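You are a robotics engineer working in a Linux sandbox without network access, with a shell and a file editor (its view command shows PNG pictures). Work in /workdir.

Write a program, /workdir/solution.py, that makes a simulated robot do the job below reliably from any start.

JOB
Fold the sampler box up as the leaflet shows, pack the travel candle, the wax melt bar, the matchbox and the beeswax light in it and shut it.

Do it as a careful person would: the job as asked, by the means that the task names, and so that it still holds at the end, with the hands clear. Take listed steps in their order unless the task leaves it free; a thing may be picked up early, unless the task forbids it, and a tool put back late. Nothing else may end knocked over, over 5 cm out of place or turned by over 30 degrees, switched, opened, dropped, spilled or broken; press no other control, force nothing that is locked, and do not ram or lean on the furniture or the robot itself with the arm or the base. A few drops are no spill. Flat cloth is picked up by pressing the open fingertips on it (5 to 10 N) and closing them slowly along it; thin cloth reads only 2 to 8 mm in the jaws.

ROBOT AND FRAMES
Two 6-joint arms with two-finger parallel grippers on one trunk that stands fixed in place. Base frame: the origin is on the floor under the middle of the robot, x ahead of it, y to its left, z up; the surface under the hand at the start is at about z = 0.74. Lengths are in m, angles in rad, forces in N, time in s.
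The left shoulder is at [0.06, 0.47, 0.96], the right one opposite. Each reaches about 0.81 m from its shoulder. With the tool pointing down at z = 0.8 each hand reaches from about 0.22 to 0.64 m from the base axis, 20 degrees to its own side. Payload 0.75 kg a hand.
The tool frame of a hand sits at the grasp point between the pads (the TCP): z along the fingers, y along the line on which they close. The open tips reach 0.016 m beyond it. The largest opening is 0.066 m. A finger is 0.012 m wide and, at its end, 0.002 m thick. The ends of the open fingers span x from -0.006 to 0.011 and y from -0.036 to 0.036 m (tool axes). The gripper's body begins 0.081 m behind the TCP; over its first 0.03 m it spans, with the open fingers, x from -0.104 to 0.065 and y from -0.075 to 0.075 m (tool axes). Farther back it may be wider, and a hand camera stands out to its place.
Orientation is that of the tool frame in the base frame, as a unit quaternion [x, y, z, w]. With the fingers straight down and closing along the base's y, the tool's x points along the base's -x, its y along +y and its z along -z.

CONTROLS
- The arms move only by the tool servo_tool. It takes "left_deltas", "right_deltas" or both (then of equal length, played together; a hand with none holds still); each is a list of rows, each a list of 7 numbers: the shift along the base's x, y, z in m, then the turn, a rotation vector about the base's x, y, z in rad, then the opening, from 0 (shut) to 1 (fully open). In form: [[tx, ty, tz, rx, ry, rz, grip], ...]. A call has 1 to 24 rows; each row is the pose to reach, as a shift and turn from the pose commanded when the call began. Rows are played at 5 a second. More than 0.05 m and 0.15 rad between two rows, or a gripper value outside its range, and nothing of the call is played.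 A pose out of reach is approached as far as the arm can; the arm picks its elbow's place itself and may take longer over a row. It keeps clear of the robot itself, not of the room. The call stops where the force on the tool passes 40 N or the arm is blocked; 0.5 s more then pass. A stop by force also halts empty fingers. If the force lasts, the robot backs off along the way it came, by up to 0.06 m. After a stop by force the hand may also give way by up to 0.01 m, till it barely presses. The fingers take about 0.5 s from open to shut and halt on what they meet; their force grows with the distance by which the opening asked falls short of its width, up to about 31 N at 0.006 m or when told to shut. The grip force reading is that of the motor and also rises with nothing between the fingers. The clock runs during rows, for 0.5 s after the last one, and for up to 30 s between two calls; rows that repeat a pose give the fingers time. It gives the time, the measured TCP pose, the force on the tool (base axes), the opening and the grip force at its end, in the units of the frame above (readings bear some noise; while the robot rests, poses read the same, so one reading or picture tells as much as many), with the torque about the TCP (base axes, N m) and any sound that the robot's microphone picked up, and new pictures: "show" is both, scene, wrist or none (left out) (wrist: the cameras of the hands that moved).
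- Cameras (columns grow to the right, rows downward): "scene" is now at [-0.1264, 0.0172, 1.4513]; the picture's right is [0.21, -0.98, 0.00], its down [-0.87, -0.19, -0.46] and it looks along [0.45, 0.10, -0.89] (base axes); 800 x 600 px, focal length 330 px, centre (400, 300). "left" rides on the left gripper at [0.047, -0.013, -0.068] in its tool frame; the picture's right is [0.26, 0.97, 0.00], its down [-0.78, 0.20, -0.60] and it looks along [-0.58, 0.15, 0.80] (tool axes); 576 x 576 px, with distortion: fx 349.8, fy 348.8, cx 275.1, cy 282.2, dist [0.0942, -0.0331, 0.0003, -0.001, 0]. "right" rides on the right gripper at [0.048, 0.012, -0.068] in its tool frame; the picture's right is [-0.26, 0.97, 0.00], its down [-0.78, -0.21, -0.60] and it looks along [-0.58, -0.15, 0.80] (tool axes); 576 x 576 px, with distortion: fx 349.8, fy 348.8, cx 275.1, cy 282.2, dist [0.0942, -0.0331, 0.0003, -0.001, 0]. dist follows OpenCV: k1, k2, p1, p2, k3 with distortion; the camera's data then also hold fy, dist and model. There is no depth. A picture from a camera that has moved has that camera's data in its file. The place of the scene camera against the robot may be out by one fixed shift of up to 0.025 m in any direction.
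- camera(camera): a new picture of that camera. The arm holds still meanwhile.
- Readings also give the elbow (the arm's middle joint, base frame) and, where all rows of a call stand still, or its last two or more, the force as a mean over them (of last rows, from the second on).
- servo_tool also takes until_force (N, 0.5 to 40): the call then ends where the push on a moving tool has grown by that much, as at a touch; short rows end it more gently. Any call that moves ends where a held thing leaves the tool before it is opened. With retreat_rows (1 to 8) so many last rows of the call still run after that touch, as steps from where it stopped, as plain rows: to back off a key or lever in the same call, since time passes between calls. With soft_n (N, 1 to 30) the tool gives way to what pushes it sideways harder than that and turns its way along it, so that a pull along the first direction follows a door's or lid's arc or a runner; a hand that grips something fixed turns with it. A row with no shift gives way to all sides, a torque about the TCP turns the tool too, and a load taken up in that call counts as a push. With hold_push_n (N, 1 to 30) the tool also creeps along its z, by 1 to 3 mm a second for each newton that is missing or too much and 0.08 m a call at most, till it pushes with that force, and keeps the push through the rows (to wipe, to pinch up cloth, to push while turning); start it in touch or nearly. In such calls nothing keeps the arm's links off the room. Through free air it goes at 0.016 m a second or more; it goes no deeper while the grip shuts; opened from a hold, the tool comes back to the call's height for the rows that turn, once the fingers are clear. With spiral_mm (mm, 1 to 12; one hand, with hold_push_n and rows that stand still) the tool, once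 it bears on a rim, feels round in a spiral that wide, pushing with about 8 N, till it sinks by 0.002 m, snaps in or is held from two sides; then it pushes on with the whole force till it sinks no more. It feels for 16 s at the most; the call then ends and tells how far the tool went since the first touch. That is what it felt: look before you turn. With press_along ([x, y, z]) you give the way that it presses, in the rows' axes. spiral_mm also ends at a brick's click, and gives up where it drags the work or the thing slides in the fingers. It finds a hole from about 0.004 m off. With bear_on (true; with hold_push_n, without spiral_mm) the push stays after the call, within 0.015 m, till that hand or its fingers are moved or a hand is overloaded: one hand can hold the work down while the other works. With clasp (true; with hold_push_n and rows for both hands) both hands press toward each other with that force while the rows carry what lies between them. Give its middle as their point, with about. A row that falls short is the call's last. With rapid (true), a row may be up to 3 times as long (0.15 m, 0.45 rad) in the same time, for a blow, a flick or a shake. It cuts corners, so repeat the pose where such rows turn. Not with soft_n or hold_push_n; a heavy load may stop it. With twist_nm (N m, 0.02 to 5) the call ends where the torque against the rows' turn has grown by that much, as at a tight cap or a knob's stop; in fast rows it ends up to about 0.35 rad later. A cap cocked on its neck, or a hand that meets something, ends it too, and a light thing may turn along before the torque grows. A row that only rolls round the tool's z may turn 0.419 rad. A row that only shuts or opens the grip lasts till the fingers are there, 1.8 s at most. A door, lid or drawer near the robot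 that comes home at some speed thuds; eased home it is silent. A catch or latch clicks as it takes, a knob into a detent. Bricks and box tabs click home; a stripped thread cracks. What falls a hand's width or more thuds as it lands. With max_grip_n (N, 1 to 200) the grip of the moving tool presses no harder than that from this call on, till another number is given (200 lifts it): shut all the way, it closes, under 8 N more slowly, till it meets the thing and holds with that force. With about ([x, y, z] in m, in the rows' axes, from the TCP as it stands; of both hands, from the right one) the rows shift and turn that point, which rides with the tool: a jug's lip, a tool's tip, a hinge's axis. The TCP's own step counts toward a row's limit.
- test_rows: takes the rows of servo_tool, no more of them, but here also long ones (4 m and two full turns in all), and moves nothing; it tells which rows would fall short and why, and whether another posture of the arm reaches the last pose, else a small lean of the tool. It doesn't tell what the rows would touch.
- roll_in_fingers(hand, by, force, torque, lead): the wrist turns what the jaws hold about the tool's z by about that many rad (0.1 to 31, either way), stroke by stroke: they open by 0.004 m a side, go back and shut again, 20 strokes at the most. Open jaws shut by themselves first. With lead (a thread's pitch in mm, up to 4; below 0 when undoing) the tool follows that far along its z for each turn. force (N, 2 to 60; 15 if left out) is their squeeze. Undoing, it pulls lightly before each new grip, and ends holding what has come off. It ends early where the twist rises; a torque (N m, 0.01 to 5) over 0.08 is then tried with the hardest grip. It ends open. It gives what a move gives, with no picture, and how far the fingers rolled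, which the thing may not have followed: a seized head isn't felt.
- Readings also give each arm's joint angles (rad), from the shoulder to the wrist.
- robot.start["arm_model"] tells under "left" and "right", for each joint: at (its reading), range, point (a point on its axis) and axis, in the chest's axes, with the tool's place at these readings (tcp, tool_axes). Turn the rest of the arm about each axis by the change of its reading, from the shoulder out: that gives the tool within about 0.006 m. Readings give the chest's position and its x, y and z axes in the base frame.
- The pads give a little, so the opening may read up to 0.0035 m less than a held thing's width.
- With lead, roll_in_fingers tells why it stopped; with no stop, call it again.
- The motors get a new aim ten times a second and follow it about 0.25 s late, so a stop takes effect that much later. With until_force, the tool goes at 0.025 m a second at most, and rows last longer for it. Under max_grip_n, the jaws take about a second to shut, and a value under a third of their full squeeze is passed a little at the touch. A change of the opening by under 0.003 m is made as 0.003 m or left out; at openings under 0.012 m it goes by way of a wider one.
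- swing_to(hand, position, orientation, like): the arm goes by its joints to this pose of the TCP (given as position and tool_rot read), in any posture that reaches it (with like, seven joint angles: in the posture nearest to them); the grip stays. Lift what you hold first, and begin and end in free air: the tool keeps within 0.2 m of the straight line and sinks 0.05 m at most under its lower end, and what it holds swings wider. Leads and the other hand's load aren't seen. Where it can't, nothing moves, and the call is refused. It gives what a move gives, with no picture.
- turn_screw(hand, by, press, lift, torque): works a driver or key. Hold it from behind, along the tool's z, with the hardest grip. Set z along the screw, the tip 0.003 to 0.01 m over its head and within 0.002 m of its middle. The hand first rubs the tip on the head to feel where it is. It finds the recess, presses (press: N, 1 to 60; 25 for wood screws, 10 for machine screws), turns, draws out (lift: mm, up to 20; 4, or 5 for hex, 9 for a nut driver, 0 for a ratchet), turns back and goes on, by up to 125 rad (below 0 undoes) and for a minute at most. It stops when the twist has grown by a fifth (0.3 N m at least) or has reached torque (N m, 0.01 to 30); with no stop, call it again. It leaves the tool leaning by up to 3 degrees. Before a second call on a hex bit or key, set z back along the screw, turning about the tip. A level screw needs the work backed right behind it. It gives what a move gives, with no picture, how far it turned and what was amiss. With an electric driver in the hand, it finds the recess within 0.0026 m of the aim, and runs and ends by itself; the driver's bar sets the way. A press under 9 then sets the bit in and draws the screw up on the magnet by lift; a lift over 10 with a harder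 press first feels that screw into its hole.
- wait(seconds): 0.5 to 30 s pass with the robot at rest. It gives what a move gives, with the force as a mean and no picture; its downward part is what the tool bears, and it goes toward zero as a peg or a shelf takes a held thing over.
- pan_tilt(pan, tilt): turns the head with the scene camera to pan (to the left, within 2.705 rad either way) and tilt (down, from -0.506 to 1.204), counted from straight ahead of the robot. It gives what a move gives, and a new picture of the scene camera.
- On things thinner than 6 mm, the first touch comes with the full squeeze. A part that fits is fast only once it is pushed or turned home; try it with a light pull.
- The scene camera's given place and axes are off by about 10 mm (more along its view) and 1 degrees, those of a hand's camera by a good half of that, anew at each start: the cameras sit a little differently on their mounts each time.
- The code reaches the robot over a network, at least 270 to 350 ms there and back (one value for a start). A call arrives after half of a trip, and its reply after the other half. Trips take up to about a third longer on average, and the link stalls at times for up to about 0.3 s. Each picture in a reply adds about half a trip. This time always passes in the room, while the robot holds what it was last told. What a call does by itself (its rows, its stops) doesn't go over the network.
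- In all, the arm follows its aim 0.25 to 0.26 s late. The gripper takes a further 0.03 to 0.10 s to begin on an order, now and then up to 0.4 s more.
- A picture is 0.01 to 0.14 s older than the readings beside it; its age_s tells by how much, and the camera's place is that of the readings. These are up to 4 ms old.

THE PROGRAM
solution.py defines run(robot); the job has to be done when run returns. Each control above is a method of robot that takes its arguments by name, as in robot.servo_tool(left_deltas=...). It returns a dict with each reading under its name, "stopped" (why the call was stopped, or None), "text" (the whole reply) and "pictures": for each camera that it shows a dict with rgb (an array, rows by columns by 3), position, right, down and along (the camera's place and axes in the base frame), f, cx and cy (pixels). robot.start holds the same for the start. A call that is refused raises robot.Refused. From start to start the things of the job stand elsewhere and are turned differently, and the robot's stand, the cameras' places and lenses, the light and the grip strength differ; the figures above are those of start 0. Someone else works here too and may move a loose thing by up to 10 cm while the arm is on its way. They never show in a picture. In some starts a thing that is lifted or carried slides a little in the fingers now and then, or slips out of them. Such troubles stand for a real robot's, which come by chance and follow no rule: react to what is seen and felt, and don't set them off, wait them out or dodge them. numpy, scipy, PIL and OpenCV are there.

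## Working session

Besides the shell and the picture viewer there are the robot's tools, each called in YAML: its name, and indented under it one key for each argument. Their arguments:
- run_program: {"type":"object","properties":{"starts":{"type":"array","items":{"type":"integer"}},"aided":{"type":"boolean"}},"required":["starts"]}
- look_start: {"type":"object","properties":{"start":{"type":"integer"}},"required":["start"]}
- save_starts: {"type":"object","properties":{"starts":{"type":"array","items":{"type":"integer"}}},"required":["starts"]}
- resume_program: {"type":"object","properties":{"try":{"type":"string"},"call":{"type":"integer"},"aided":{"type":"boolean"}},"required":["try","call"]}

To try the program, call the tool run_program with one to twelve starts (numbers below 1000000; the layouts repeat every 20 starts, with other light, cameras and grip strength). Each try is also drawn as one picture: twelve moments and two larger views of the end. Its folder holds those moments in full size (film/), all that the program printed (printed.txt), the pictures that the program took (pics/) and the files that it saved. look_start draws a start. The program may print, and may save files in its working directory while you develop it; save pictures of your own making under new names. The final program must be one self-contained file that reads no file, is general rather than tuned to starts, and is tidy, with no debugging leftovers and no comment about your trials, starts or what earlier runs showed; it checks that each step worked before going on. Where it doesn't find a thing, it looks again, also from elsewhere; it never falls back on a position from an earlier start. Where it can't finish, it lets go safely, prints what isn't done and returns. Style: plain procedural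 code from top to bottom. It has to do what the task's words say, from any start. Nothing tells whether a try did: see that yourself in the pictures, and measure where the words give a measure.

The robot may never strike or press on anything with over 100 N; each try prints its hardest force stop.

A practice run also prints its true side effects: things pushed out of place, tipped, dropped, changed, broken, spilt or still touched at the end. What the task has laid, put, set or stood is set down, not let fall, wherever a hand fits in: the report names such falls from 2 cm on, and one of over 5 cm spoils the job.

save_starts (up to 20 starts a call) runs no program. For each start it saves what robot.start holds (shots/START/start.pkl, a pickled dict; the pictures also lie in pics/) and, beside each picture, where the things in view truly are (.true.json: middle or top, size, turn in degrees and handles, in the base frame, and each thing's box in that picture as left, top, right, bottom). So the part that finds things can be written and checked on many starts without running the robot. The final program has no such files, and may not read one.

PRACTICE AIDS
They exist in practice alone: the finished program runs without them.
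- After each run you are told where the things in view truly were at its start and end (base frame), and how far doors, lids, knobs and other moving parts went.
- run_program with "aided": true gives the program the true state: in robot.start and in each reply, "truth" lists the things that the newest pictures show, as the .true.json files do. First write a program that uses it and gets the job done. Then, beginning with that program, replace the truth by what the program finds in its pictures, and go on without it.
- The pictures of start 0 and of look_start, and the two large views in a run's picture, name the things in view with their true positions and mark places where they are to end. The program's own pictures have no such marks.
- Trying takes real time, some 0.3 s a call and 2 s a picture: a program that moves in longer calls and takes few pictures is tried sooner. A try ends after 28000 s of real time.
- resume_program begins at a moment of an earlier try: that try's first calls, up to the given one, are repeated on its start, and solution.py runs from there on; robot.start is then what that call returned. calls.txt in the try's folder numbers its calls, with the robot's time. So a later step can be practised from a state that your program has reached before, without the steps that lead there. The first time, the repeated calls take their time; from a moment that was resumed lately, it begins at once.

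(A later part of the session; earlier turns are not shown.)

run_program:
  starts: [20,29,37,38,39,41,43,46,48,50,53,54]
  aided: true

```text
start 20: the program ran to its end; ended at 1114 s after 480 calls; force stops 0; side effects: none; picture: runs/122_start20/film.png
truly, at the start (base frame, m): sampler box middle [0.471, 0.061, 0.741], turned -177.0 degrees; travel candle middle [0.411, -0.321, 0.75], turned 121.0 degrees; sampler box inside top [0.471, 0.06, 0.743], turned -177.0 degrees; wax melt bar middle [0.516, -0.34, 0.749], turned 89.0 degrees; matchbox middle [0.609, -0.269, 0.748], turned -123.0 degrees; beeswax light middle [0.419, 0.372, 0.749], turned -26.0 degrees; sampler box right lid wing middle [0.382, -0.154, 0.741], turned to 0.0 degrees (shut 90.0, open 0.0); sampler box lid flap middle [0.487, -0.242, 0.741], turned to 0.0 degrees (shut 90.0, open 0.0); sampler box right side middle [0.36, 0.055, 0.741], turned to 0.0 degrees (shut 90.0, open 0.0); sampler box lid middle [0.482, -0.146, 0.741], turned to 0.0 degrees (shut 90.0, open 0.0); sampler box right front ear middle [0.354, 0.163, 0.741], turned to -0.0 degrees (shut 90.0, open 0.0); sampler box right back ear middle [0.366, -0.05, 0.741], turned to 0.0 degrees (shut 90.0, open 0.0); sampler box front wall middle [0.465, 0.168, 0.741], turned to -0.0 degrees (shut 90.0, open 0.0); sampler box wall top middle [0.463, 0.195, 0.741], turned to -0.0 degrees (shut 90.0, open 0.0); sampler box back wall middle [0.476, -0.045, 0.741], turned to -0.0 degrees (shut 90.0, open 0.0); sampler box inner wall middle [0.461, 0.223, 0.741], turned to 0.0 degrees (shut 90.0, open 0.0)
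truly, at the end (base frame, m): sampler box middle [0.415, -0.021, 0.742], turned 177.0 degrees; travel candle middle [0.409, -0.412, 0.75], turned 100.0 degrees; sampler box inside top [0.415, -0.023, 0.743], turned 177.0 degrees; wax melt bar middle [0.544, -0.371, 0.749], turned 10.0 degrees; matchbox middle [0.609, -0.269, 0.748], turned -123.0 degrees; beeswax light middle [0.419, 0.372, 0.749], turned -26.0 degrees; sampler box lid flap middle [0.4, -0.324, 0.742], turned to 0.2 degrees (shut 90.0, open 0.0); sampler box right lid wing middle [0.304, -0.226, 0.742], turned to 0.2 degrees (shut 90.0, open 0.0); sampler box lid middle [0.405, -0.228, 0.741], turned to 0.0 degrees (shut 90.0, open 0.0); fan vane middle [0.412, 0.705, 0.764], turned 0.0 degrees; sampler box left lid wing middle [0.505, -0.236, 0.742], turned to 0.1 degrees (shut 90.0, open 0.0); fan vane middle [0.412, 0.76, 0.764], turned 0.0 degrees; sampler box right back ear middle [0.349, -0.101, 0.768], turned to 79.0 degrees (shut 90.0, open 0.0); sampler box back wall middle [0.41, -0.127, 0.741], turned to -0.0 degrees (shut 90.0, open 0.0); sampler box wall top middle [0.42, 0.09, 0.784], turned to 39.1 degrees (shut 90.0, open 0.0); fan vane middle [0.577, 0.705, 0.764], turned 0.0 degrees
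truly, parts that move: sampler box right lid wing turns from 90 (shut) to 0 (open) degrees: 0 at the start, 0 to 0.2 on the way, 0.2 at the end; sampler box lid flap turns from 90 (shut) to 0 (open) degrees: 0 at the start, 0 to 0.2 on the way, 0.2 at the end; sampler box right side turns from 90 (shut) to 0 (open) degrees: 0 at the start, 0 to 147.1 on the way, 85.6 at the end; sampler box lid turns from 90 (shut) to 0 (open) degrees: 0 at the start, -0.7 to 1.6 on the way, 0 at the end; sampler box right front ear turns from 90 (shut) to 0 (open) degrees: -0 at the start, -28.7 to 142.8 on the way, 84.2 at the end; sampler box right back ear turns from 90 (shut) to 0 (open) degrees: 0 at the start, -28.6 to 139.6 on the way, 79 at the end; sampler box front wall turns from 90 (shut) to 0 (open) degrees: -0 at the start, -1.1 to 91.6 on the way, 52.5 at the end; sampler box wall top turns from 90 (shut) to 0 (open) degrees: -0 at the start, -0.3 to 73.5 on the way, 39.1 at the end
lock front: the front wall has sprung open
lock front: the front wall has sprung open
lock front: the move was stopped: stopped in row 5 (left hand): the held thing left the tool; the commanded pose is now the measured one
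lock front: the front wall has sprung open
lock front: the front wall has sprung open
Not done: rolling the front wall, folding the lid's wings and flap, packing the wax melt bar, packing the matchbox, packing the travel candle, packing the beeswax light, shutting the lid

start 29: the program ran to its end; ended at 1495 s after 646 calls; force stops 0; side effects: none; picture: runs/122_start29/film.png
truly, at the start (base frame, m): sampler box middle [0.46, 0.078, 0.741], turned 166.0 degrees; travel candle middle [0.66, -0.229, 0.75], turned -116.0 degrees; sampler box inside top [0.459, 0.076, 0.743], turned 166.0 degrees; wax melt bar middle [0.37, -0.476, 0.749], turned -136.0 degrees; matchbox middle [0.466, -0.339, 0.748], turned -11.0 degrees; beeswax light middle [0.693, 0.322, 0.749], turned -48.0 degrees; sampler box lid flap middle [0.384, -0.216, 0.741], turned to 0.0 degrees (shut 90.0, open 0.0); sampler box lid middle [0.408, -0.123, 0.741], turned to 0.0 degrees (shut 90.0, open 0.0); sampler box right side middle [0.352, 0.105, 0.741], turned to 0.0 degrees (shut 90.0, open 0.0); sampler box right lid wing middle [0.31, -0.101, 0.741], turned to 0.0 degrees (shut 90.0, open 0.0); sampler box right back ear middle [0.326, 0.003, 0.741], turned to 0.0 degrees (shut 90.0, open 0.0); sampler box right front ear middle [0.379, 0.209, 0.741], turned to -0.0 degrees (shut 90.0, open 0.0); sampler box left lid wing middle [0.505, -0.151, 0.741], turned to 0.0 degrees (shut 90.0, open 0.0); sampler box back wall middle [0.433, -0.025, 0.741], turned to -0.0 degrees (shut 90.0, open 0.0); sampler box front wall middle [0.486, 0.181, 0.741], turned to -0.0 degrees (shut 90.0, open 0.0); sampler box wall top middle [0.493, 0.208, 0.741], turned to -0.0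 degrees (shut 90.0, open 0.0)
truly, at the end (base frame, m): sampler box middle [0.405, 0.02, 0.741], turned -173.0 degrees; fan vane middle [0.462, 0.655, 0.764], turned 0.0 degrees; fan vane middle [0.462, 0.71, 0.764], turned 0.0 degrees; sampler box wall top middle [0.396, 0.098, 0.791], turned to 85.7 degrees (shut 90.0, open 0.0); sampler box front wall middle [0.395, 0.102, 0.766], turned to 89.4 degrees (shut 90.0, open 0.0); sampler box right front ear middle [0.339, 0.092, 0.766], turned to 89.6 degrees (shut 90.0, open 0.0); sampler box inner wall middle [0.396, 0.094, 0.767], turned to 93.4 degrees (shut 90.0, open 0.0); sampler box lid flap middle [0.397, 0.091, 0.766], turned to 88.1 degrees (shut 90.0, open 0.0); fan vane middle [0.462, 0.765, 0.764], turned 0.0 degrees
truly, parts that move: sampler box lid flap turns from 90 (shut) to 0 (open) degrees: 0 at the start, 0 to 109 on the way, 88.1 at the end; sampler box lid turns from 90 (shut) to 0 (open) degrees: 0 at the start, -0.4 to 92.1 on the way, 92.1 at the end; sampler box right side turns from 90 (shut) to 0 (open) degrees: 0 at the start, 0 to 146.7 on the way, 89.4 at the end; sampler box right lid wing turns from 90 (shut) to 0 (open) degrees: 0 at the start, 0 to 160 on the way, 94.7 at the end; sampler box right back ear turns from 90 (shut) to 0 (open) degrees: 0 at the start, -27.9 to 140.7 on the way, 89.6 at the end; sampler box right front ear turns from 90 (shut) to 0 (open) degrees: -0 at the start, -27.9 to 142.7 on the way, 89.6 at the end; sampler box left lid wing turns from 90 (shut) to 0 (open) degrees: 0 at the start, 0 to 160.4 on the way, 92.9 at the end; sampler box back wall turns from 90 (shut) to 0 (open) degrees: -0 at the start, -1.5 to 90.5 on the way, 89.7 at the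 end
The box is folded, packed and shut.

start 37: the program ran to its end; ended at 1430 s after 624 calls; force stops 0; side effects: none; picture: runs/122_start37/film.png
truly, at the start (base frame, m): sampler box middle [0.418, -0.008, 0.741], turned 164.0 degrees; travel candle middle [0.507, -0.336, 0.75], turned 160.0 degrees; sampler box inside top [0.418, -0.01, 0.743], turned 164.0 degrees; wax melt bar middle [0.632, -0.343, 0.749], turned -132.0 degrees; matchbox middle [0.358, -0.432, 0.748], turned 156.0 degrees; beeswax light middle [0.308, 0.219, 0.749], turned -13.0 degrees; sampler box right side middle [0.311, 0.023, 0.741], turned to 0.0 degrees (shut 90.0, open 0.0); sampler box lid flap middle [0.334, -0.3, 0.741], turned to 0.0 degrees (shut 90.0, open 0.0); sampler box right back ear middle [0.282, -0.079, 0.741], turned to 0.0 degrees (shut 90.0, open 0.0); sampler box right front ear middle [0.341, 0.126, 0.741], turned to -0.0 degrees (shut 90.0, open 0.0); sampler box front wall middle [0.448, 0.094, 0.741], turned to -0.0 degrees (shut 90.0, open 0.0); sampler box back wall middle [0.389, -0.11, 0.741], turned to -0.0 degrees (shut 90.0, open 0.0); sampler box lid middle [0.361, -0.207, 0.741], turned to 0.0 degrees (shut 90.0, open 0.0); sampler box wall top middle [0.456, 0.121, 0.741], turned to -0.0 degrees (shut 90.0, open 0.0); sampler box right lid wing middle [0.263, -0.182, 0.741], turned to 0.0 degrees (shut 90.0, open 0.0); sampler box left lid wing middle [0.457, -0.238, 0.741], turned to 0.0 degrees (shut 90.0, open 0.0)
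truly, at the end (base frame, m): sampler box middle [0.398, 0.014, 0.741], turned -180.0 degrees; fan vane middle [0.412, 0.605, 0.764], turned 0.0 degrees; fan vane middle [0.412, 0.66, 0.764], turned 0.0 degrees; fan vane middle [0.412, 0.715, 0.764], turned 0.0 degrees; fan vane middle [0.577, 0.605, 0.764], turned 0.0 degrees; fan vane middle [0.577, 0.66, 0.764], turned 0.0 degrees; sampler box wall top middle [0.398, 0.093, 0.791], turned to 84.8 degrees (shut 90.0, open 0.0); sampler box right front ear middle [0.341, 0.093, 0.766], turned to 89.6 degrees (shut 90.0, open 0.0); sampler box front wall middle [0.398, 0.096, 0.766], turned to 89.4 degrees (shut 90.0, open 0.0); sampler box inner wall middle [0.398, 0.089, 0.767], turned to 94.3 degrees (shut 90.0, open 0.0); sampler box lid flap middle [0.398, 0.085, 0.764], turned to 87.6 degrees (shut 90.0, open 0.0); fan vane middle [0.577, 0.715, 0.764], turned 0.0 degrees
truly, parts that move: sampler box right side turns from 90 (shut) to 0 (open) degrees: 0 at the start, 0 to 147 on the way, 89.5 at the end; sampler box lid flap turns from 90 (shut) to 0 (open) degrees: 0 at the start, 0 to 115.8 on the way, 87.6 at the end; sampler box right back ear turns from 90 (shut) to 0 (open) degrees: 0 at the start, -28.1 to 139.9 on the way, 89.6 at the end; sampler box right front ear turns from 90 (shut) to 0 (open) degrees: -0 at the start, -28.1 to 142.2 on the way, 89.6 at the end; sampler box front wall turns from 90 (shut) to 0 (open) degrees: -0 at the start, -0.6 to 90.8 on the way, 89.4 at the end; sampler box back wall turns from 90 (shut) to 0 (open) degrees: -0 at the start, -1.4 to 90.5 on the way, 89.7 at the end; sampler box lid turns from 90 (shut) to 0 (open) degrees: 0 at the start, -0.3 to 92.6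 on the way, 92.6 at the end; sampler box wall top turns from 90 (shut) to 0 (open) degrees: -0 at the start, -0.4 to 98.1 on the way, 84.8 at the end
The box is folded, packed and shut.

start 38: the program ran to its end; ended at 1425 s after 620 calls; force stops 0; side effects: none; picture: runs/122_start38/film.png
truly, at the start (base frame, m): sampler box middle [0.33, 0.031, 0.741], turned 175.0 degrees; travel candle middle [0.303, -0.377, 0.75], turned 62.0 degrees; sampler box inside top [0.33, 0.029, 0.743], turned 175.0 degrees; wax melt bar middle [0.657, -0.252, 0.749], turned 48.0 degrees; matchbox middle [0.478, -0.328, 0.748], turned -47.0 degrees; beeswax light middle [0.55, 0.284, 0.749], turned 149.0 degrees; sampler box left lid wing middle [0.414, -0.187, 0.741], turned to 0.0 degrees (shut 90.0, open 0.0); sampler box front wall middle [0.339, 0.137, 0.741], turned to -0.0 degrees (shut 90.0, open 0.0); sampler box wall top middle [0.341, 0.164, 0.741], turned to -0.0 degrees (shut 90.0, open 0.0); sampler box lid flap middle [0.305, -0.272, 0.741], turned to 0.0 degrees (shut 90.0, open 0.0); sampler box inner wall middle [0.343, 0.192, 0.741], turned to 0.0 degrees (shut 90.0, open 0.0); sampler box left front ear middle [0.449, 0.129, 0.741], turned to -0.0 degrees (shut 90.0, open 0.0); sampler box left side middle [0.441, 0.022, 0.741], turned to 0.0 degrees (shut 90.0, open 0.0); sampler box right front ear middle [0.228, 0.147, 0.741], turned to -0.0 degrees (shut 90.0, open 0.0); sampler box right side middle [0.219, 0.04, 0.741], turned to 0.0 degrees (shut 90.0, open 0.0); sampler box lid middle [0.313, -0.176, 0.741], turned to 0.0 degrees (shut 90.0, open 0.0)
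truly, at the end (base frame, m): sampler box middle [0.397, 0.012, 0.741], turned -180.0 degrees; fan vane middle [0.362, 0.655, 0.764], turned 0.0 degrees; fan vane middle [0.362, 0.71, 0.764], turned 0.0 degrees; fan vane middle [0.527, 0.655, 0.764], turned 0.0 degrees; fan vane middle [0.362, 0.765, 0.764], turned 0.0 degrees; fan vane middle [0.527, 0.71, 0.764], turned 0.0 degrees; sampler box wall top middle [0.397, 0.091, 0.791], turned to 83.6 degrees (shut 90.0, open 0.0); sampler box right front ear middle [0.339, 0.09, 0.766], turned to 89.6 degrees (shut 90.0, open 0.0); sampler box front wall middle [0.397, 0.094, 0.766], turned to 89.4 degrees (shut 90.0, open 0.0); sampler box inner wall middle [0.397, 0.087, 0.767], turned to 95.5 degrees (shut 90.0, open 0.0); sampler box lid flap middle [0.397, 0.083, 0.766], turned to 86.2 degrees (shut 90.0, open 0.0)
truly, parts that move: sampler box left lid wing turns from 90 (shut) to 0 (open) degrees: 0 at the start, 0 to 153.8 on the way, 88.9 at the end; sampler box front wall turns from 90 (shut) to 0 (open) degrees: -0 at the start, -2 to 90.9 on the way, 89.4 at the end; sampler box wall top turns from 90 (shut) to 0 (open) degrees: -0 at the start, -0.5 to 97.4 on the way, 83.6 at the end; sampler box lid flap turns from 90 (shut) to 0 (open) degrees: 0 at the start, 0 to 106.9 on the way, 86.2 at the end; sampler box inner wall turns from 90 (shut) to 0 (open) degrees: 0 at the start, -0.6 to 108.2 on the way, 95.5 at the end; sampler box left front ear turns from 90 (shut) to 0 (open) degrees: -0 at the start, -33 to 150.4 on the way, 89.6 at the end; sampler box left side turns from 90 (shut) to 0 (open) degrees: 0 at the start, 0 to 148.2 on the way, 89 at the end; sampler box right front ear turns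 from 90 (shut) to 0 (open) degrees: -0 at the start, -27 to 142.3 on the way, 89.6 at the end
pack: the move was stopped: stopped in row 7 (right hand): the held thing left the tool; the commanded pose is now the measured one
The box is folded, packed and shut.

start 39: the program ran to its end; ended at 1721 s after 796 calls; force stops 3, the hardest at 40 N; side effects: none; picture: runs/122_start39/film.png
truly, at the start (base frame, m): sampler box middle [0.451, 0.063, 0.741], turned 169.0 degrees; travel candle middle [0.278, -0.337, 0.75], turned -94.0 degrees; sampler box inside top [0.451, 0.061, 0.743], turned 169.0 degrees; wax melt bar middle [0.376, -0.341, 0.749], turned -71.0 degrees; matchbox middle [0.551, -0.286, 0.748], turned 131.0 degrees; beeswax light middle [0.501, 0.318, 0.749], turned 9.0 degrees; sampler box right side middle [0.342, 0.085, 0.741], turned to 0.0 degrees (shut 90.0, open 0.0); sampler box right front ear middle [0.364, 0.19, 0.741], turned to -0.0 degrees (shut 90.0, open 0.0); sampler box lid flap middle [0.391, -0.235, 0.741], turned to 0.0 degrees (shut 90.0, open 0.0); sampler box lid middle [0.41, -0.141, 0.741], turned to 0.0 degrees (shut 90.0, open 0.0); sampler box right back ear middle [0.322, -0.019, 0.741], turned to 0.0 degrees (shut 90.0, open 0.0); sampler box right lid wing middle [0.311, -0.124, 0.741], turned to 0.0 degrees (shut 90.0, open 0.0); sampler box front wall middle [0.472, 0.167, 0.741], turned to -0.0 degrees (shut 90.0, open 0.0); sampler box wall top middle [0.478, 0.194, 0.741], turned to -0.0 degrees (shut 90.0, open 0.0); sampler box left lid wing middle [0.509, -0.164, 0.741], turned to 0.0 degrees (shut 90.0, open 0.0); sampler box back wall middle [0.43, -0.042, 0.741], turned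 to -0.0 degrees (shut 90.0, open 0.0)
truly, at the end (base frame, m): sampler box middle [0.38, 0.019, 0.741], turned -179.0 degrees; fan vane middle [0.412, 0.705, 0.764], turned 0.0 degrees; fan vane middle [0.412, 0.76, 0.764], turned 0.0 degrees; sampler box wall top middle [0.379, 0.098, 0.791], turned to 86.1 degrees (shut 90.0, open 0.0); sampler box right front ear middle [0.321, 0.097, 0.766], turned to 89.6 degrees (shut 90.0, open 0.0); sampler box front wall middle [0.379, 0.101, 0.766], turned to 89.4 degrees (shut 90.0, open 0.0); sampler box inner wall middle [0.379, 0.094, 0.767], turned to 93.1 degrees (shut 90.0, open 0.0); sampler box lid flap middle [0.379, 0.09, 0.766], turned to 88.7 degrees (shut 90.0, open 0.0); fan vane middle [0.577, 0.705, 0.764], turned 0.0 degrees; sampler box back wall middle [0.381, -0.062, 0.766], turned to 90.0 degrees (shut 90.0, open 0.0)
truly, parts that move: sampler box right side turns from 90 (shut) to 0 (open) degrees: 0 at the start, -0.2 to 146.9 on the way, 89.3 at the end; sampler box right front ear turns from 90 (shut) to 0 (open) degrees: -0 at the start, -27.9 to 147.3 on the way, 89.6 at the end; sampler box lid flap turns from 90 (shut) to 0 (open) degrees: 0 at the start, 0 to 112 on the way, 88.7 at the end; sampler box lid turns from 90 (shut) to 0 (open) degrees: 0 at the start, -0.3 to 91.5 on the way, 91.5 at the end; sampler box right back ear turns from 90 (shut) to 0 (open) degrees: 0 at the start, -27.9 to 140.7 on the way, 89.6 at the end; sampler box right lid wing turns from 90 (shut) to 0 (open) degrees: 0 at the start, 0 to 157.2 on the way, 91.1 at the end; sampler box front wall turns from 90 (shut) to 0 (open) degrees: -0 at the start, -1.3 to 90.9 on the way, 89.4 at the end; sampler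 box wall top turns from 90 (shut) to 0 (open) degrees: -0 at the start, -0.3 to 97.5 on the way, 86.1 at the end
raise sides: the move was stopped: stopped in row 6 (left hand): the force on the tool passed its limit at 40 N (the readings are from after the stop); the commanded pose is now the measured one
raise sides: the move was stopped: stopped in row 6 (left hand): the force on the tool passed its limit at 40 N (the readings are from after the stop); the commanded pose is now the measured one
raise sides: the move was stopped: stopped in row 9 (left hand): the force on the tool passed its limit at 40 N (the readings are from after the stop); the commanded pose is now the measured one
The box is folded, packed and shut.

start 41: the program ran to its end; ended at 1670 s after 729 calls; force stops 0; side effects: none; picture: runs/122_start41/film.png
truly, at the start (base frame, m): sampler box middle [0.482, -0.072, 0.741], turned 29.0 degrees; travel candle middle [0.351, -0.288, 0.75], turned -129.0 degrees; sampler box inside top [0.481, -0.07, 0.743], turned 29.0 degrees; wax melt bar middle [0.398, -0.398, 0.749], turned 7.0 degrees; matchbox middle [0.568, -0.365, 0.748], turned 47.0 degrees; beeswax light middle [0.467, 0.344, 0.749], turned 11.0 degrees; sampler box left lid wing middle [0.291, 0.062, 0.741], turned to 0.0 degrees (shut 90.0, open 0.0); sampler box left back ear middle [0.333, -0.034, 0.741], turned to 0.0 degrees (shut 90.0, open 0.0); sampler box lid middle [0.38, 0.109, 0.741], turned to 0.0 degrees (shut 90.0, open 0.0); sampler box left front ear middle [0.438, -0.22, 0.741], turned to -0.0 degrees (shut 90.0, open 0.0); sampler box lid flap middle [0.333, 0.193, 0.741], turned to 0.0 degrees (shut 90.0, open 0.0); sampler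 box back wall middle [0.43, 0.021, 0.741], turned to -0.0 degrees (shut 90.0, open 0.0); sampler box left side middle [0.385, -0.127, 0.741], turned to 0.0 degrees (shut 90.0, open 0.0); sampler box right lid wing middle [0.466, 0.161, 0.741], turned to 0.0 degrees (shut 90.0, open 0.0); sampler box inner wall middle [0.561, -0.213, 0.741], turned to 0.0 degrees (shut 90.0, open 0.0); sampler box wall top middle [0.548, -0.189, 0.741], turned to -0.0 degrees (shut 90.0, open 0.0)
truly, at the end (base frame, m): sampler box middle [0.376, -0.011, 0.741], turned 1.0 degrees; travel candle middle [0.329, -0.034, 0.753], turned -159.0 degrees; sampler box inside top [0.376, -0.009, 0.743], turned 1.0 degrees; wax melt bar middle [0.406, -0.036, 0.752], turned 2.0 degrees; matchbox middle [0.335, 0.029, 0.751], turned -5.0 degrees; beeswax light middle [0.416, 0.02, 0.752], turned 31.0 degrees; fan vane middle [0.412, 0.705, 0.764], turned 0.0 degrees; fan vane middle [0.412, 0.76, 0.764], turned 0.0 degrees; sampler box wall top middle [0.377, -0.089, 0.791], turned to 81.9 degrees (shut 90.0, open 0.0); sampler box front wall middle [0.377, -0.092, 0.766], turned to 89.5 degrees (shut 90.0, open 0.0); sampler box inner wall middle [0.377, -0.085, 0.767], turned to 97.2 degrees (shut 90.0, open 0.0); fan vane middle [0.577, 0.705, 0.764], turned 0.0 degrees; sampler box lid flap middle [0.377, -0.082, 0.764], turned to 87.8 degrees (shut 90.0, open 0.0); sampler box back wall middle [0.375, 0.071, 0.766], turned to 90.1 degrees (shut 90.0, open 0.0); sampler box left back ear middle [0.315, 0.067, 0.766], turned to 89.6 degrees (shut 90.0, open 0.0)
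truly, parts that move: sampler box left lid wing turns from 90 (shut) to 0 (open) degrees: 0 at the start, 0 to 154.4 on the way, 89.6 at the end; sampler box left back ear turns from 90 (shut) to 0 (open) degrees: 0 at the start, -27.9 to 140.3 on the way, 89.6 at the end; sampler box lid turns from 90 (shut) to 0 (open) degrees: 0 at the start, -0.4 to 92.4 on the way, 92.4 at the end; sampler box left front ear turns from 90 (shut) to 0 (open) degrees: -0 at the start, -27.9 to 147.9 on the way, 89.6 at the end; sampler box lid flap turns from 90 (shut) to 0 (open) degrees: 0 at the start, 0 to 110.6 on the way, 87.8 at the end; sampler box back wall turns from 90 (shut) to 0 (open) degrees: -0 at the start, -1.4 to 90.5 on the way, 90.1 at the end; sampler box left side turns from 90 (shut) to 0 (open) degrees: 0 at the start, 0 to 146.9 on the way, 89.5 at the end; sampler box right lid wing turns from 90 (shut) to 0 (open) degrees: 0 at the start, 0 to 158.3 on the way, 91.7 at the end
raise sides: the box has moved
lock front: the front wall has sprung open
The box is folded, packed and shut.

start 43: the program ran to its end; ended at 1440 s after 638 calls; force stops 0; side effects: none; picture: runs/122_start43/film.png
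truly, at the start (base frame, m): sampler box middle [0.391, 0.005, 0.741], turned -174.0 degrees; travel candle middle [0.377, -0.36, 0.75], turned 49.0 degrees; sampler box inside top [0.391, 0.003, 0.743], turned -174.0 degrees; wax melt bar middle [0.557, -0.521, 0.749], turned 51.0 degrees; matchbox middle [0.284, -0.37, 0.748], turned 64.0 degrees; beeswax light middle [0.433, 0.264, 0.749], turned -49.0 degrees; sampler box right side middle [0.28, -0.007, 0.741], turned to 0.0 degrees (shut 90.0, open 0.0); sampler box front wall middle [0.379, 0.111, 0.741], turned to -0.0 degrees (shut 90.0, open 0.0); sampler box right front ear middle [0.269, 0.1, 0.741], turned to -0.0 degrees (shut 90.0, open 0.0); sampler box back wall middle [0.402, -0.101, 0.741], turned to -0.0 degrees (shut 90.0, open 0.0); sampler box wall top middle [0.376, 0.138, 0.741], turned to -0.0 degrees (shut 90.0, open 0.0); sampler box right back ear middle [0.292, -0.112, 0.741], turned to 0.0 degrees (shut 90.0, open 0.0); sampler box left side middle [0.501, 0.017, 0.741], turned to 0.0 degrees (shut 90.0, open 0.0); sampler box inner wall middle [0.373, 0.166, 0.741], turned to 0.0 degrees (shut 90.0, open 0.0); sampler box left front ear middle [0.489, 0.124, 0.741], turned to -0.0 degrees (shut 90.0, open 0.0); sampler box left back ear middle [0.512, -0.088, 0.741], turned to 0.0 degrees (shut 90.0, open 0.0)
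truly, at the end (base frame, m): sampler box middle [0.401, 0.012, 0.741], turned 180.0 degrees; matchbox middle [0.355, 0.044, 0.751], turned 1.0 degrees; fan vane middle [0.362, 0.605, 0.764], turned 0.0 degrees; fan vane middle [0.362, 0.66, 0.764], turned 0.0 degrees; fan vane middle [0.527, 0.605, 0.764], turned 0.0 degrees; fan vane middle [0.362, 0.715, 0.764], turned 0.0 degrees; fan vane middle [0.527, 0.66, 0.764], turned 0.0 degrees; fan vane middle [0.527, 0.715, 0.764], turned 0.0 degrees; sampler box wall top middle [0.401, 0.091, 0.791], turned to 84.3 degrees (shut 90.0, open 0.0); sampler box right front ear middle [0.343, 0.091, 0.767], turned to 89.6 degrees (shut 90.0, open 0.0); sampler box lid flap middle [0.401, 0.082, 0.785], turned to 90.6 degrees (shut 90.0, open 0.0); sampler box front wall middle [0.401, 0.094, 0.766], turned to 89.4 degrees (shut 90.0, open 0.0); sampler box inner wall middle [0.401, 0.087, 0.767], turned to 94.8 degrees (shut 90.0, open 0.0); sampler box back wall middle [0.4, -0.07, 0.766], turned to 87.0 degrees (shut 90.0, open 0.0)
truly, parts that move: sampler box right side turns from 90 (shut) to 0 (open) degrees: 0 at the start, 0 to 147 on the way, 88.9 at the end; sampler box front wall turns from 90 (shut) to 0 (open) degrees: -0 at the start, -0.7 to 90.8 on the way, 89.4 at the end; sampler box right front ear turns from 90 (shut) to 0 (open) degrees: -0 at the start, -28 to 148 on the way, 89.6 at the end; sampler box back wall turns from 90 (shut) to 0 (open) degrees: -0 at the start, -1.3 to 90.5 on the way, 87 at the end; sampler box wall top turns from 90 (shut) to 0 (open) degrees: -0 at the start, -0.4 to 98.1 on the way, 84.3 at the end; sampler box right back ear turns from 90 (shut) to 0 (open) degrees: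 0 at the start, -28 to 139.7 on the way, 89.4 at the end; sampler box left side turns from 90 (shut) to 0 (open) degrees: 0 at the start, 0 to 147 on the way, 88.9 at the end; sampler box inner wall turns from 90 (shut) to 0 (open) degrees: 0 at the start, -0.1 to 107.1 on the way, 94.8 at the end
The box is folded, packed and shut.

start 46: the program ran to its end; ended at 1362 s after 581 calls; force stops 0; side effects: none; picture: runs/122_start46/film.png
truly, at the start (base frame, m): sampler box middle [0.463, 0.017, 0.741], turned 162.0 degrees; travel candle middle [0.496, -0.408, 0.75], turned 86.0 degrees; sampler box inside top [0.463, 0.016, 0.743], turned 162.0 degrees; wax melt bar middle [0.342, -0.475, 0.749], turned -9.0 degrees; matchbox middle [0.558, -0.287, 0.748], turned -82.0 degrees; beeswax light middle [0.452, 0.345, 0.749], turned 66.0 degrees; sampler box right side middle [0.357, 0.051, 0.741], turned to 0.0 degrees (shut 90.0, open 0.0); sampler box right back ear middle [0.326, -0.05, 0.741], turned to 0.0 degrees (shut 90.0, open 0.0); sampler box right front ear middle [0.39, 0.153, 0.741], turned to -0.0 degrees (shut 90.0, open 0.0); sampler box back wall middle [0.431, -0.084, 0.741], turned to -0.0 degrees (shut 90.0, open 0.0); sampler box lid flap middle [0.371, -0.272, 0.741], turned to 0.0 degrees (shut 90.0, open 0.0); sampler box front wall middle [0.495, 0.119, 0.741], turned to -0.0 degrees (shut 90.0, open 0.0); sampler box wall top middle [0.504, 0.145, 0.741], turned to -0.0 degrees (shut 90.0, open 0.0); sampler box right lid wing middle [0.304, -0.153, 0.741], turned to 0.0 degrees (shut 90.0, open 0.0); sampler box left lid wing middle [0.496, -0.214, 0.741], turned to 0.0 degrees (shut 90.0, open 0.0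); sampler box inner wall middle [0.512, 0.171, 0.741], turned to 0.0 degrees (shut 90.0, open 0.0)
truly, at the end (base frame, m): sampler box middle [0.401, 0.025, 0.741], turned -180.0 degrees; fan vane middle [0.462, 0.655, 0.764], turned 0.0 degrees; fan vane middle [0.462, 0.71, 0.764], turned 0.0 degrees; sampler box wall top middle [0.401, 0.103, 0.791], turned to 84.1 degrees (shut 90.0, open 0.0); sampler box right front ear middle [0.343, 0.103, 0.766], turned to 89.6 degrees (shut 90.0, open 0.0); sampler box front wall middle [0.401, 0.107, 0.766], turned to 89.4 degrees (shut 90.0, open 0.0); sampler box inner wall middle [0.401, 0.1, 0.767], turned to 95.0 degrees (shut 90.0, open 0.0); fan vane middle [0.462, 0.765, 0.764], turned 0.0 degrees; sampler box lid flap middle [0.401, 0.095, 0.764], turned to 84.8 degrees (shut 90.0, open 0.0)
truly, parts that move: sampler box right side turns from 90 (shut) to 0 (open) degrees: 0 at the start, 0 to 145.7 on the way, 89.7 at the end; sampler box right back ear turns from 90 (shut) to 0 (open) degrees: 0 at the start, -26.1 to 139.1 on the way, 89.4 at the end; sampler box right front ear turns from 90 (shut) to 0 (open) degrees: -0 at the start, -26.1 to 145.4 on the way, 89.6 at the end; sampler box back wall turns from 90 (shut) to 0 (open) degrees: -0 at the start, -1.4 to 90.5 on the way, 87.6 at the end; sampler box lid flap turns from 90 (shut) to 0 (open) degrees: 0 at the start, 0 to 110 on the way, 84.8 at the end; sampler box front wall turns from 90 (shut) to 0 (open) degrees: -0 at the start, -1.9 to 91 on the way, 89.4 at the end; sampler box wall top turns from 90 (shut) to 0 (open) degrees: -0 at the start, -0.3 to 98.3 on the way, 84.1 at the end; sampler box right lid wing turns from 90 (shut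) to 0 (open) degrees: 0 at the start, 0 to 156 on the way, 88.6 at the end
The box is folded, packed and shut.

start 48: the program ran to its end; ended at 1828 s after 742 calls; force stops 1, the hardest at 40 N; side effects: none; picture: runs/122_start48/film.png
truly, at the start (base frame, m): sampler box middle [0.469, 0.042, 0.741], turned 155.0 degrees; travel candle middle [0.352, -0.399, 0.75], turned -108.0 degrees; sampler box inside top [0.468, 0.041, 0.743], turned 155.0 degrees; wax melt bar middle [0.468, -0.423, 0.749], turned 0.0 degrees; matchbox middle [0.589, -0.466, 0.748], turned -17.0 degrees; beeswax light middle [0.457, 0.294, 0.749], turned 61.0 degrees; sampler box right side middle [0.368, 0.089, 0.741], turned to 0.0 degrees (shut 90.0, open 0.0); sampler box right back ear middle [0.324, -0.007, 0.741], turned to 0.0 degrees (shut 90.0, open 0.0); sampler box back wall middle [0.425, -0.054, 0.741], turned to -0.0 degrees (shut 90.0, open 0.0); sampler box right front ear middle [0.413, 0.186, 0.741], turned to -0.0 degrees (shut 90.0, open 0.0); sampler box right lid wing middle [0.289, -0.107, 0.741], turned to 0.0 degrees (shut 90.0, open 0.0); sampler box lid flap middle [0.342, -0.234, 0.741], turned to 0.0 degrees (shut 90.0, open 0.0); sampler box front wall middle [0.514, 0.139, 0.741], turned to -0.0 degrees (shut 90.0, open 0.0); sampler box lid middle [0.382, -0.146, 0.741], turned to 0.0 degrees (shut 90.0, open 0.0); sampler box wall top middle [0.525, 0.164, 0.741], turned to -0.0 degrees (shut 90.0, open 0.0); sampler box left lid wing middle [0.473, -0.191, 0.741], turned to 0.0 degrees (shut 90.0, open 0.0)
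truly, at the end (base frame, m): sampler box middle [0.343, 0.18, 0.741], turned -145.0 degrees; travel candle middle [0.325, 0.136, 0.753], turned -88.0 degrees; sampler box inside top [0.344, 0.179, 0.743], turned -145.0 degrees; wax melt bar middle [0.389, 0.186, 0.752], turned 35.0 degrees; matchbox middle [0.288, 0.183, 0.751], turned 32.0 degrees; beeswax light middle [0.361, 0.222, 0.752], turned 126.0 degrees; sampler box wall top middle [0.298, 0.244, 0.791], turned to 84.2 degrees (shut 90.0, open 0.0); fan vane middle [0.462, 0.555, 0.764], turned 0.0 degrees; sampler box front wall middle [0.296, 0.247, 0.766], turned to 89.4 degrees (shut 90.0, open 0.0); sampler box inner wall middle [0.3, 0.241, 0.767], turned to 94.9 degrees (shut 90.0, open 0.0); fan vane middle [0.462, 0.61, 0.764], turned 0.0 degrees; sampler box left side middle [0.414, 0.231, 0.766], turned to 88.9 degrees (shut 90.0, open 0.0); sampler box right front ear middle [0.251, 0.211, 0.766], turned to 89.6 degrees (shut 90.0, open 0.0); fan vane middle [0.462, 0.665, 0.764], turned 0.0 degrees; sampler box left back ear middle [0.438, 0.15, 0.766], turned to 87.3 degrees (shut 90.0, open 0.0); sampler box right side middle [0.273, 0.13, 0.766], turned to 89.7 degrees (shut 90.0, open 0.0)
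truly, parts that move: sampler box right side turns from 90 (shut) to 0 (open) degrees: 0 at the start, 0 to 147.6 on the way, 89.7 at the end; sampler box right back ear turns from 90 (shut) to 0 (open) degrees: 0 at the start, -30.9 to 138.5 on the way, 80 at the end; sampler box back wall turns from 90 (shut) to 0 (open) degrees: -0 at the start, -1.4 to 42.7 on the way, 13.3 at the end; sampler box right front ear turns from 90 (shut) to 0 (open) degrees: -0 at the start, -31 to 140.5 on the way, 89.6 at the end; sampler box right lid wing turns from 90 (shut) to 0 (open) degrees: 0 at the start, 0 to 158.4 on the way, 86.8 at the end; sampler box lid flap turns from 90 (shut) to 0 (open) degrees: 0 at the start, 0 to 108.1 on the way, 68.3 at the end; sampler box front wall turns from 90 (shut) to 0 (open) degrees: -0 at the start, -0.7 to 90.9 on the way, 89.4 at the end; sampler box lid turns from 90 (shut) to 0 (open) degrees: 0 at the start, -0.5 to 74 on the way, 33.1 at the end
raise sides: the move was stopped: stopped in row 6 (left hand): the force on the tool passed its limit at 40 N (the readings are from after the stop); the commanded pose is now the measured one
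shut lid: the box is not seen
shut lid: the box is not seen
shut lid: the lid has sprung open
shut lid: the box has moved
shut lid: the box is not seen
Not done: shutting the lid

start 50: the program ran to its end; ended at 1565 s after 694 calls; force stops 0; side effects: none; picture: runs/122_start50/film.png
truly, at the start (base frame, m): sampler box middle [0.458, 0.15, 0.741], turned 171.0 degrees; travel candle middle [0.429, -0.304, 0.75], turned -96.0 degrees; sampler box inside top [0.458, 0.148, 0.743], turned 171.0 degrees; wax melt bar middle [0.31, -0.316, 0.749], turned 105.0 degrees; matchbox middle [0.523, -0.308, 0.748], turned -11.0 degrees; beeswax light middle [0.629, 0.314, 0.749], turned 119.0 degrees; sampler box right side middle [0.348, 0.168, 0.741], turned to 0.0 degrees (shut 90.0, open 0.0); sampler box right back ear middle [0.332, 0.063, 0.741], turned to 0.0 degrees (shut 90.0, open 0.0); sampler box back wall middle [0.441, 0.045, 0.741], turned to -0.0 degrees (shut 90.0, open 0.0); sampler box right front ear middle [0.365, 0.274, 0.741], turned to -0.0 degrees (shut 90.0, open 0.0); sampler box right lid wing middle [0.325, -0.042, 0.741], turned to 0.0 degrees (shut 90.0, open 0.0); sampler box lid flap middle [0.41, -0.15, 0.741], turned to 0.0 degrees (shut 90.0, open 0.0); sampler box front wall middle [0.475, 0.255, 0.741], turned to -0.0 degrees (shut 90.0, open 0.0); sampler box lid middle [0.425, -0.055, 0.741], turned to 0.0 degrees (shut 90.0, open 0.0); sampler box wall top middle [0.479, 0.283, 0.741], turned to -0.0 degrees (shut 90.0, open 0.0); sampler box left side middle [0.568, 0.133, 0.741], turned to 0.0 degrees (shut 90.0, open 0.0)
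truly, at the end (base frame, m): sampler box middle [0.388, 0.025, 0.741], turned -176.0 degrees; fan vane middle [0.412, 0.705, 0.764], turned 0.0 degrees; sampler box wall top middle [0.382, 0.103, 0.791], turned to 83.3 degrees (shut 90.0, open 0.0); fan vane middle [0.412, 0.76, 0.764], turned 0.0 degrees; sampler box front wall middle [0.382, 0.106, 0.766], turned to 89.5 degrees (shut 90.0, open 0.0); sampler box right front ear middle [0.325, 0.098, 0.766], turned to 89.6 degrees (shut 90.0, open 0.0); sampler box inner wall middle [0.382, 0.099, 0.767], turned to 95.8 degrees (shut 90.0, open 0.0); sampler box lid flap middle [0.383, 0.096, 0.766], turned to 88.5 degrees (shut 90.0, open 0.0); fan vane middle [0.577, 0.705, 0.764], turned 0.0 degrees; fan vane middle [0.412, 0.815, 0.764], turned 0.0 degrees
truly, parts that move: sampler box right side turns from 90 (shut) to 0 (open) degrees: 0 at the start, 0 to 144 on the way, 89.4 at the end; sampler box right back ear turns from 90 (shut) to 0 (open) degrees: 0 at the start, -21.5 to 140.1 on the way, 89.6 at the end; sampler box back wall turns from 90 (shut) to 0 (open) degrees: -0 at the start, -1.4 to 90.5 on the way, 90 at the end; sampler box right front ear turns from 90 (shut) to 0 (open) degrees: -0 at the start, -21.5 to 147.4 on the way, 89.6 at the end; sampler box right lid wing turns from 90 (shut) to 0 (open) degrees: 0 at the start, 0 to 169.2 on the way, 99.6 at the end; sampler box lid flap turns from 90 (shut) to 0 (open) degrees: 0 at the start, 0 to 112.3 on the way, 88.5 at the end; sampler box front wall turns from 90 (shut) to 0 (open) degrees: -0 at the start, -0.4 to 90.8 on the way, 89.5 at the end; sampler box lid turns from 90 (shut) to 0 (open) degrees: 0 at the start, -0.4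 to 91.7 on the way, 91.7 at the end
lock front: the front wall has sprung open
The box is folded, packed and shut.

start 53: the program ran to its end; ended at 1340 s after 586 calls; force stops 0; side effects: none; picture: runs/122_start53/film.png
truly, at the start (base frame, m): sampler box middle [0.41, 0.082, 0.741], turned -174.0 degrees; travel candle middle [0.6, -0.377, 0.75], turned 5.0 degrees; sampler box inside top [0.411, 0.08, 0.743], turned -174.0 degrees; wax melt bar middle [0.374, -0.331, 0.749], turned 126.0 degrees; matchbox middle [0.548, -0.293, 0.748], turned -149.0 degrees; beeswax light middle [0.403, 0.361, 0.749], turned -131.0 degrees; sampler box right lid wing middle [0.33, -0.137, 0.741], turned to 0.0 degrees (shut 90.0, open 0.0); sampler box lid flap middle [0.44, -0.22, 0.741], turned to 0.0 degrees (shut 90.0, open 0.0); sampler box lid middle [0.431, -0.124, 0.741], turned to 0.0 degrees (shut 90.0, open 0.0); sampler box right front ear middle [0.289, 0.178, 0.741], turned to -0.0 degrees (shut 90.0, open 0.0); sampler box right side middle [0.3, 0.071, 0.741], turned to -0.0 degrees (shut 90.0, open 0.0); sampler box front wall middle [0.4, 0.188, 0.741], turned to -0.0 degrees (shut 90.0, open 0.0); sampler box wall top middle [0.397, 0.216, 0.741], turned to -0.0 degrees (shut 90.0, open 0.0); sampler box inner wall middle [0.395, 0.243, 0.741], turned to 0.0 degrees (shut 90.0, open 0.0); sampler box right back ear middle [0.31, -0.034, 0.741], turned to 0.0 degrees (shut 90.0, open 0.0); sampler box back wall middle [0.421, -0.024, 0.741], turned to -0.0 degrees (shut 90.0, open 0.0)
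truly, at the end (base frame, m): sampler box middle [0.403, 0.028, 0.741], turned -174.0 degrees; fan vane middle [0.462, 0.655, 0.764], turned 0.0 degrees; fan vane middle [0.462, 0.71, 0.764], turned 0.0 degrees; sampler box wall top middle [0.395, 0.106, 0.791], turned to 85.7 degrees (shut 90.0, open 0.0); sampler box front wall middle [0.395, 0.11, 0.766], turned to 89.4 degrees (shut 90.0, open 0.0); sampler box right front ear middle [0.338, 0.1, 0.766], turned to 89.6 degrees (shut 90.0, open 0.0); sampler box inner wall middle [0.395, 0.103, 0.767], turned to 93.5 degrees (shut 90.0, open 0.0); sampler box lid flap middle [0.396, 0.099, 0.765], turned to 88.3 degrees (shut 90.0, open 0.0); fan vane middle [0.462, 0.765, 0.764], turned 0.0 degrees
truly, parts that move: sampler box right lid wing turns from 90 (shut) to 0 (open) degrees: 0 at the start, 0 to 158.5 on the way, 91.8 at the end; sampler box lid flap turns from 90 (shut) to 0 (open) degrees: 0 at the start, 0 to 106.7 on the way, 88.3 at the end; sampler box lid turns from 90 (shut) to 0 (open) degrees: 0 at the start, -0.3 to 91.9 on the way, 91.9 at the end; sampler box right front ear turns from 90 (shut) to 0 (open) degrees: -0 at the start, -27 to 143.2 on the way, 89.6 at the end; sampler box right side turns from 90 (shut) to 0 (open) degrees: -0 at the start, -0 to 146 on the way, 89.4 at the end; sampler box front wall turns from 90 (shut) to 0 (open) degrees: -0 at the start, -0.1 to 90.8 on the way, 89.4 at the end; sampler box wall top turns from 90 (shut) to 0 (open) degrees: -0 at the start, -0.3 to 98.5 on the way, 85.7 at the end; sampler box inner wall turns from 90 (shut) to 0 (open) degrees: 0 at the start, -1.6 to 107.9 on the way, 93.5 at the end
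The box is folded, packed and shut.

start 54: the program ran to its end; ended at 1348 s after 601 calls; force stops 0; side effects: none; picture: runs/122_start54/film.png
truly, at the start (base frame, m): sampler box middle [0.428, -0.007, 0.741], turned -17.0 degrees; travel candle middle [0.369, -0.447, 0.75], turned 72.0 degrees; sampler box inside top [0.428, -0.005, 0.743], turned -17.0 degrees; wax melt bar middle [0.52, -0.425, 0.749], turned 72.0 degrees; matchbox middle [0.331, -0.356, 0.748], turned 74.0 degrees; beeswax light middle [0.45, 0.383, 0.749], turned 65.0 degrees; sampler box inner wall middle [0.382, -0.161, 0.741], turned to 0.0 degrees (shut 90.0, open 0.0); sampler box wall top middle [0.389, -0.135, 0.741], turned to -0.0 degrees (shut 90.0, open 0.0); sampler box left side middle [0.321, 0.025, 0.741], turned to 0.0 degrees (shut 90.0, open 0.0); sampler box left back ear middle [0.352, 0.126, 0.741], turned to 0.0 degrees (shut 90.0, open 0.0); sampler box right front ear middle [0.503, -0.141, 0.741], turned to -0.0 degrees (shut 90.0, open 0.0); sampler box front wall middle [0.397, -0.108, 0.741], turned to -0.0 degrees (shut 90.0, open 0.0); sampler box back wall middle [0.458, 0.095, 0.741], turned to -0.0 degrees (shut 90.0, open 0.0); sampler box left front ear middle [0.291, -0.078, 0.741], turned to -0.0 degrees (shut 90.0, open 0.0); sampler box left lid wing middle [0.391, 0.224, 0.741], turned to 0.0 degrees (shut 90.0, open 0.0); sampler box lid middle [0.487, 0.192, 0.741], turned to 0.0 degrees (shut 90.0, open 0.0)
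truly, at the end (base frame, m): sampler box middle [0.391, -0.018, 0.741], turned -1.0 degrees; travel candle middle [0.345, -0.042, 0.753], turned 71.0 degrees; sampler box inside top [0.391, -0.016, 0.743], turned -1.0 degrees; wax melt bar middle [0.421, -0.045, 0.752], turned -1.0 degrees; matchbox middle [0.352, 0.02, 0.751], turned -2.0 degrees; beeswax light middle [0.432, 0.014, 0.752], turned 89.0 degrees; fan vane middle [0.412, 0.655, 0.764], turned 0.0 degrees; fan vane middle [0.412, 0.71, 0.764], turned 0.0 degrees; fan vane middle [0.577, 0.655, 0.764], turned 0.0 degrees; fan vane middle [0.412, 0.765, 0.764], turned 0.0 degrees; sampler box wall top middle [0.39, -0.097, 0.791], turned to 86.1 degrees (shut 90.0, open 0.0); sampler box front wall middle [0.39, -0.1, 0.766], turned to 89.4 degrees (shut 90.0, open 0.0); sampler box inner wall middle [0.39, -0.093, 0.767], turned to 93.0 degrees (shut 90.0, open 0.0); fan vane middle [0.577, 0.71, 0.764], turned 0.0 degrees; sampler box lid flap middle [0.39, -0.089, 0.765], turned to 86.8 degrees (shut 90.0, open 0.0); sampler box left back ear middle [0.333, 0.061, 0.766], turned to 89.5 degrees (shut 90.0, open 0.0)
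truly, parts that move: sampler box inner wall turns from 90 (shut) to 0 (open) degrees: 0 at the start, -0.2 to 108.3 on the way, 93 at the end; sampler box wall top turns from 90 (shut) to 0 (open) degrees: -0 at the start, -0.4 to 97.2 on the way, 86.1 at the end; sampler box left side turns from 90 (shut) to 0 (open) degrees: 0 at the start, 0 to 145.5 on the way, 89.5 at the end; sampler box left back ear turns from 90 (shut) to 0 (open) degrees: 0 at the start, -25.4 to 140.7 on the way, 89.5 at the end; sampler box right front ear turns from 90 (shut) to 0 (open) degrees: -0 at the start, -34 to 150.5 on the way, 89.6 at the end; sampler box front wall turns from 90 (shut) to 0 (open) degrees: -0 at the start, -1.3 to 91.3 on the way, 89.4 at the end; sampler box back wall turns from 90 (shut) to 0 (open) degrees: -0 at the start, -1.4 to 90.5 on the way, 88.8 at the end; sampler box left front ear turns from 90 (shut) to 0 (open) degrees: -0 at the start, -25.4 to 146.5 on the way, 89.6 at the end
The box is folded, packed and shut.
```

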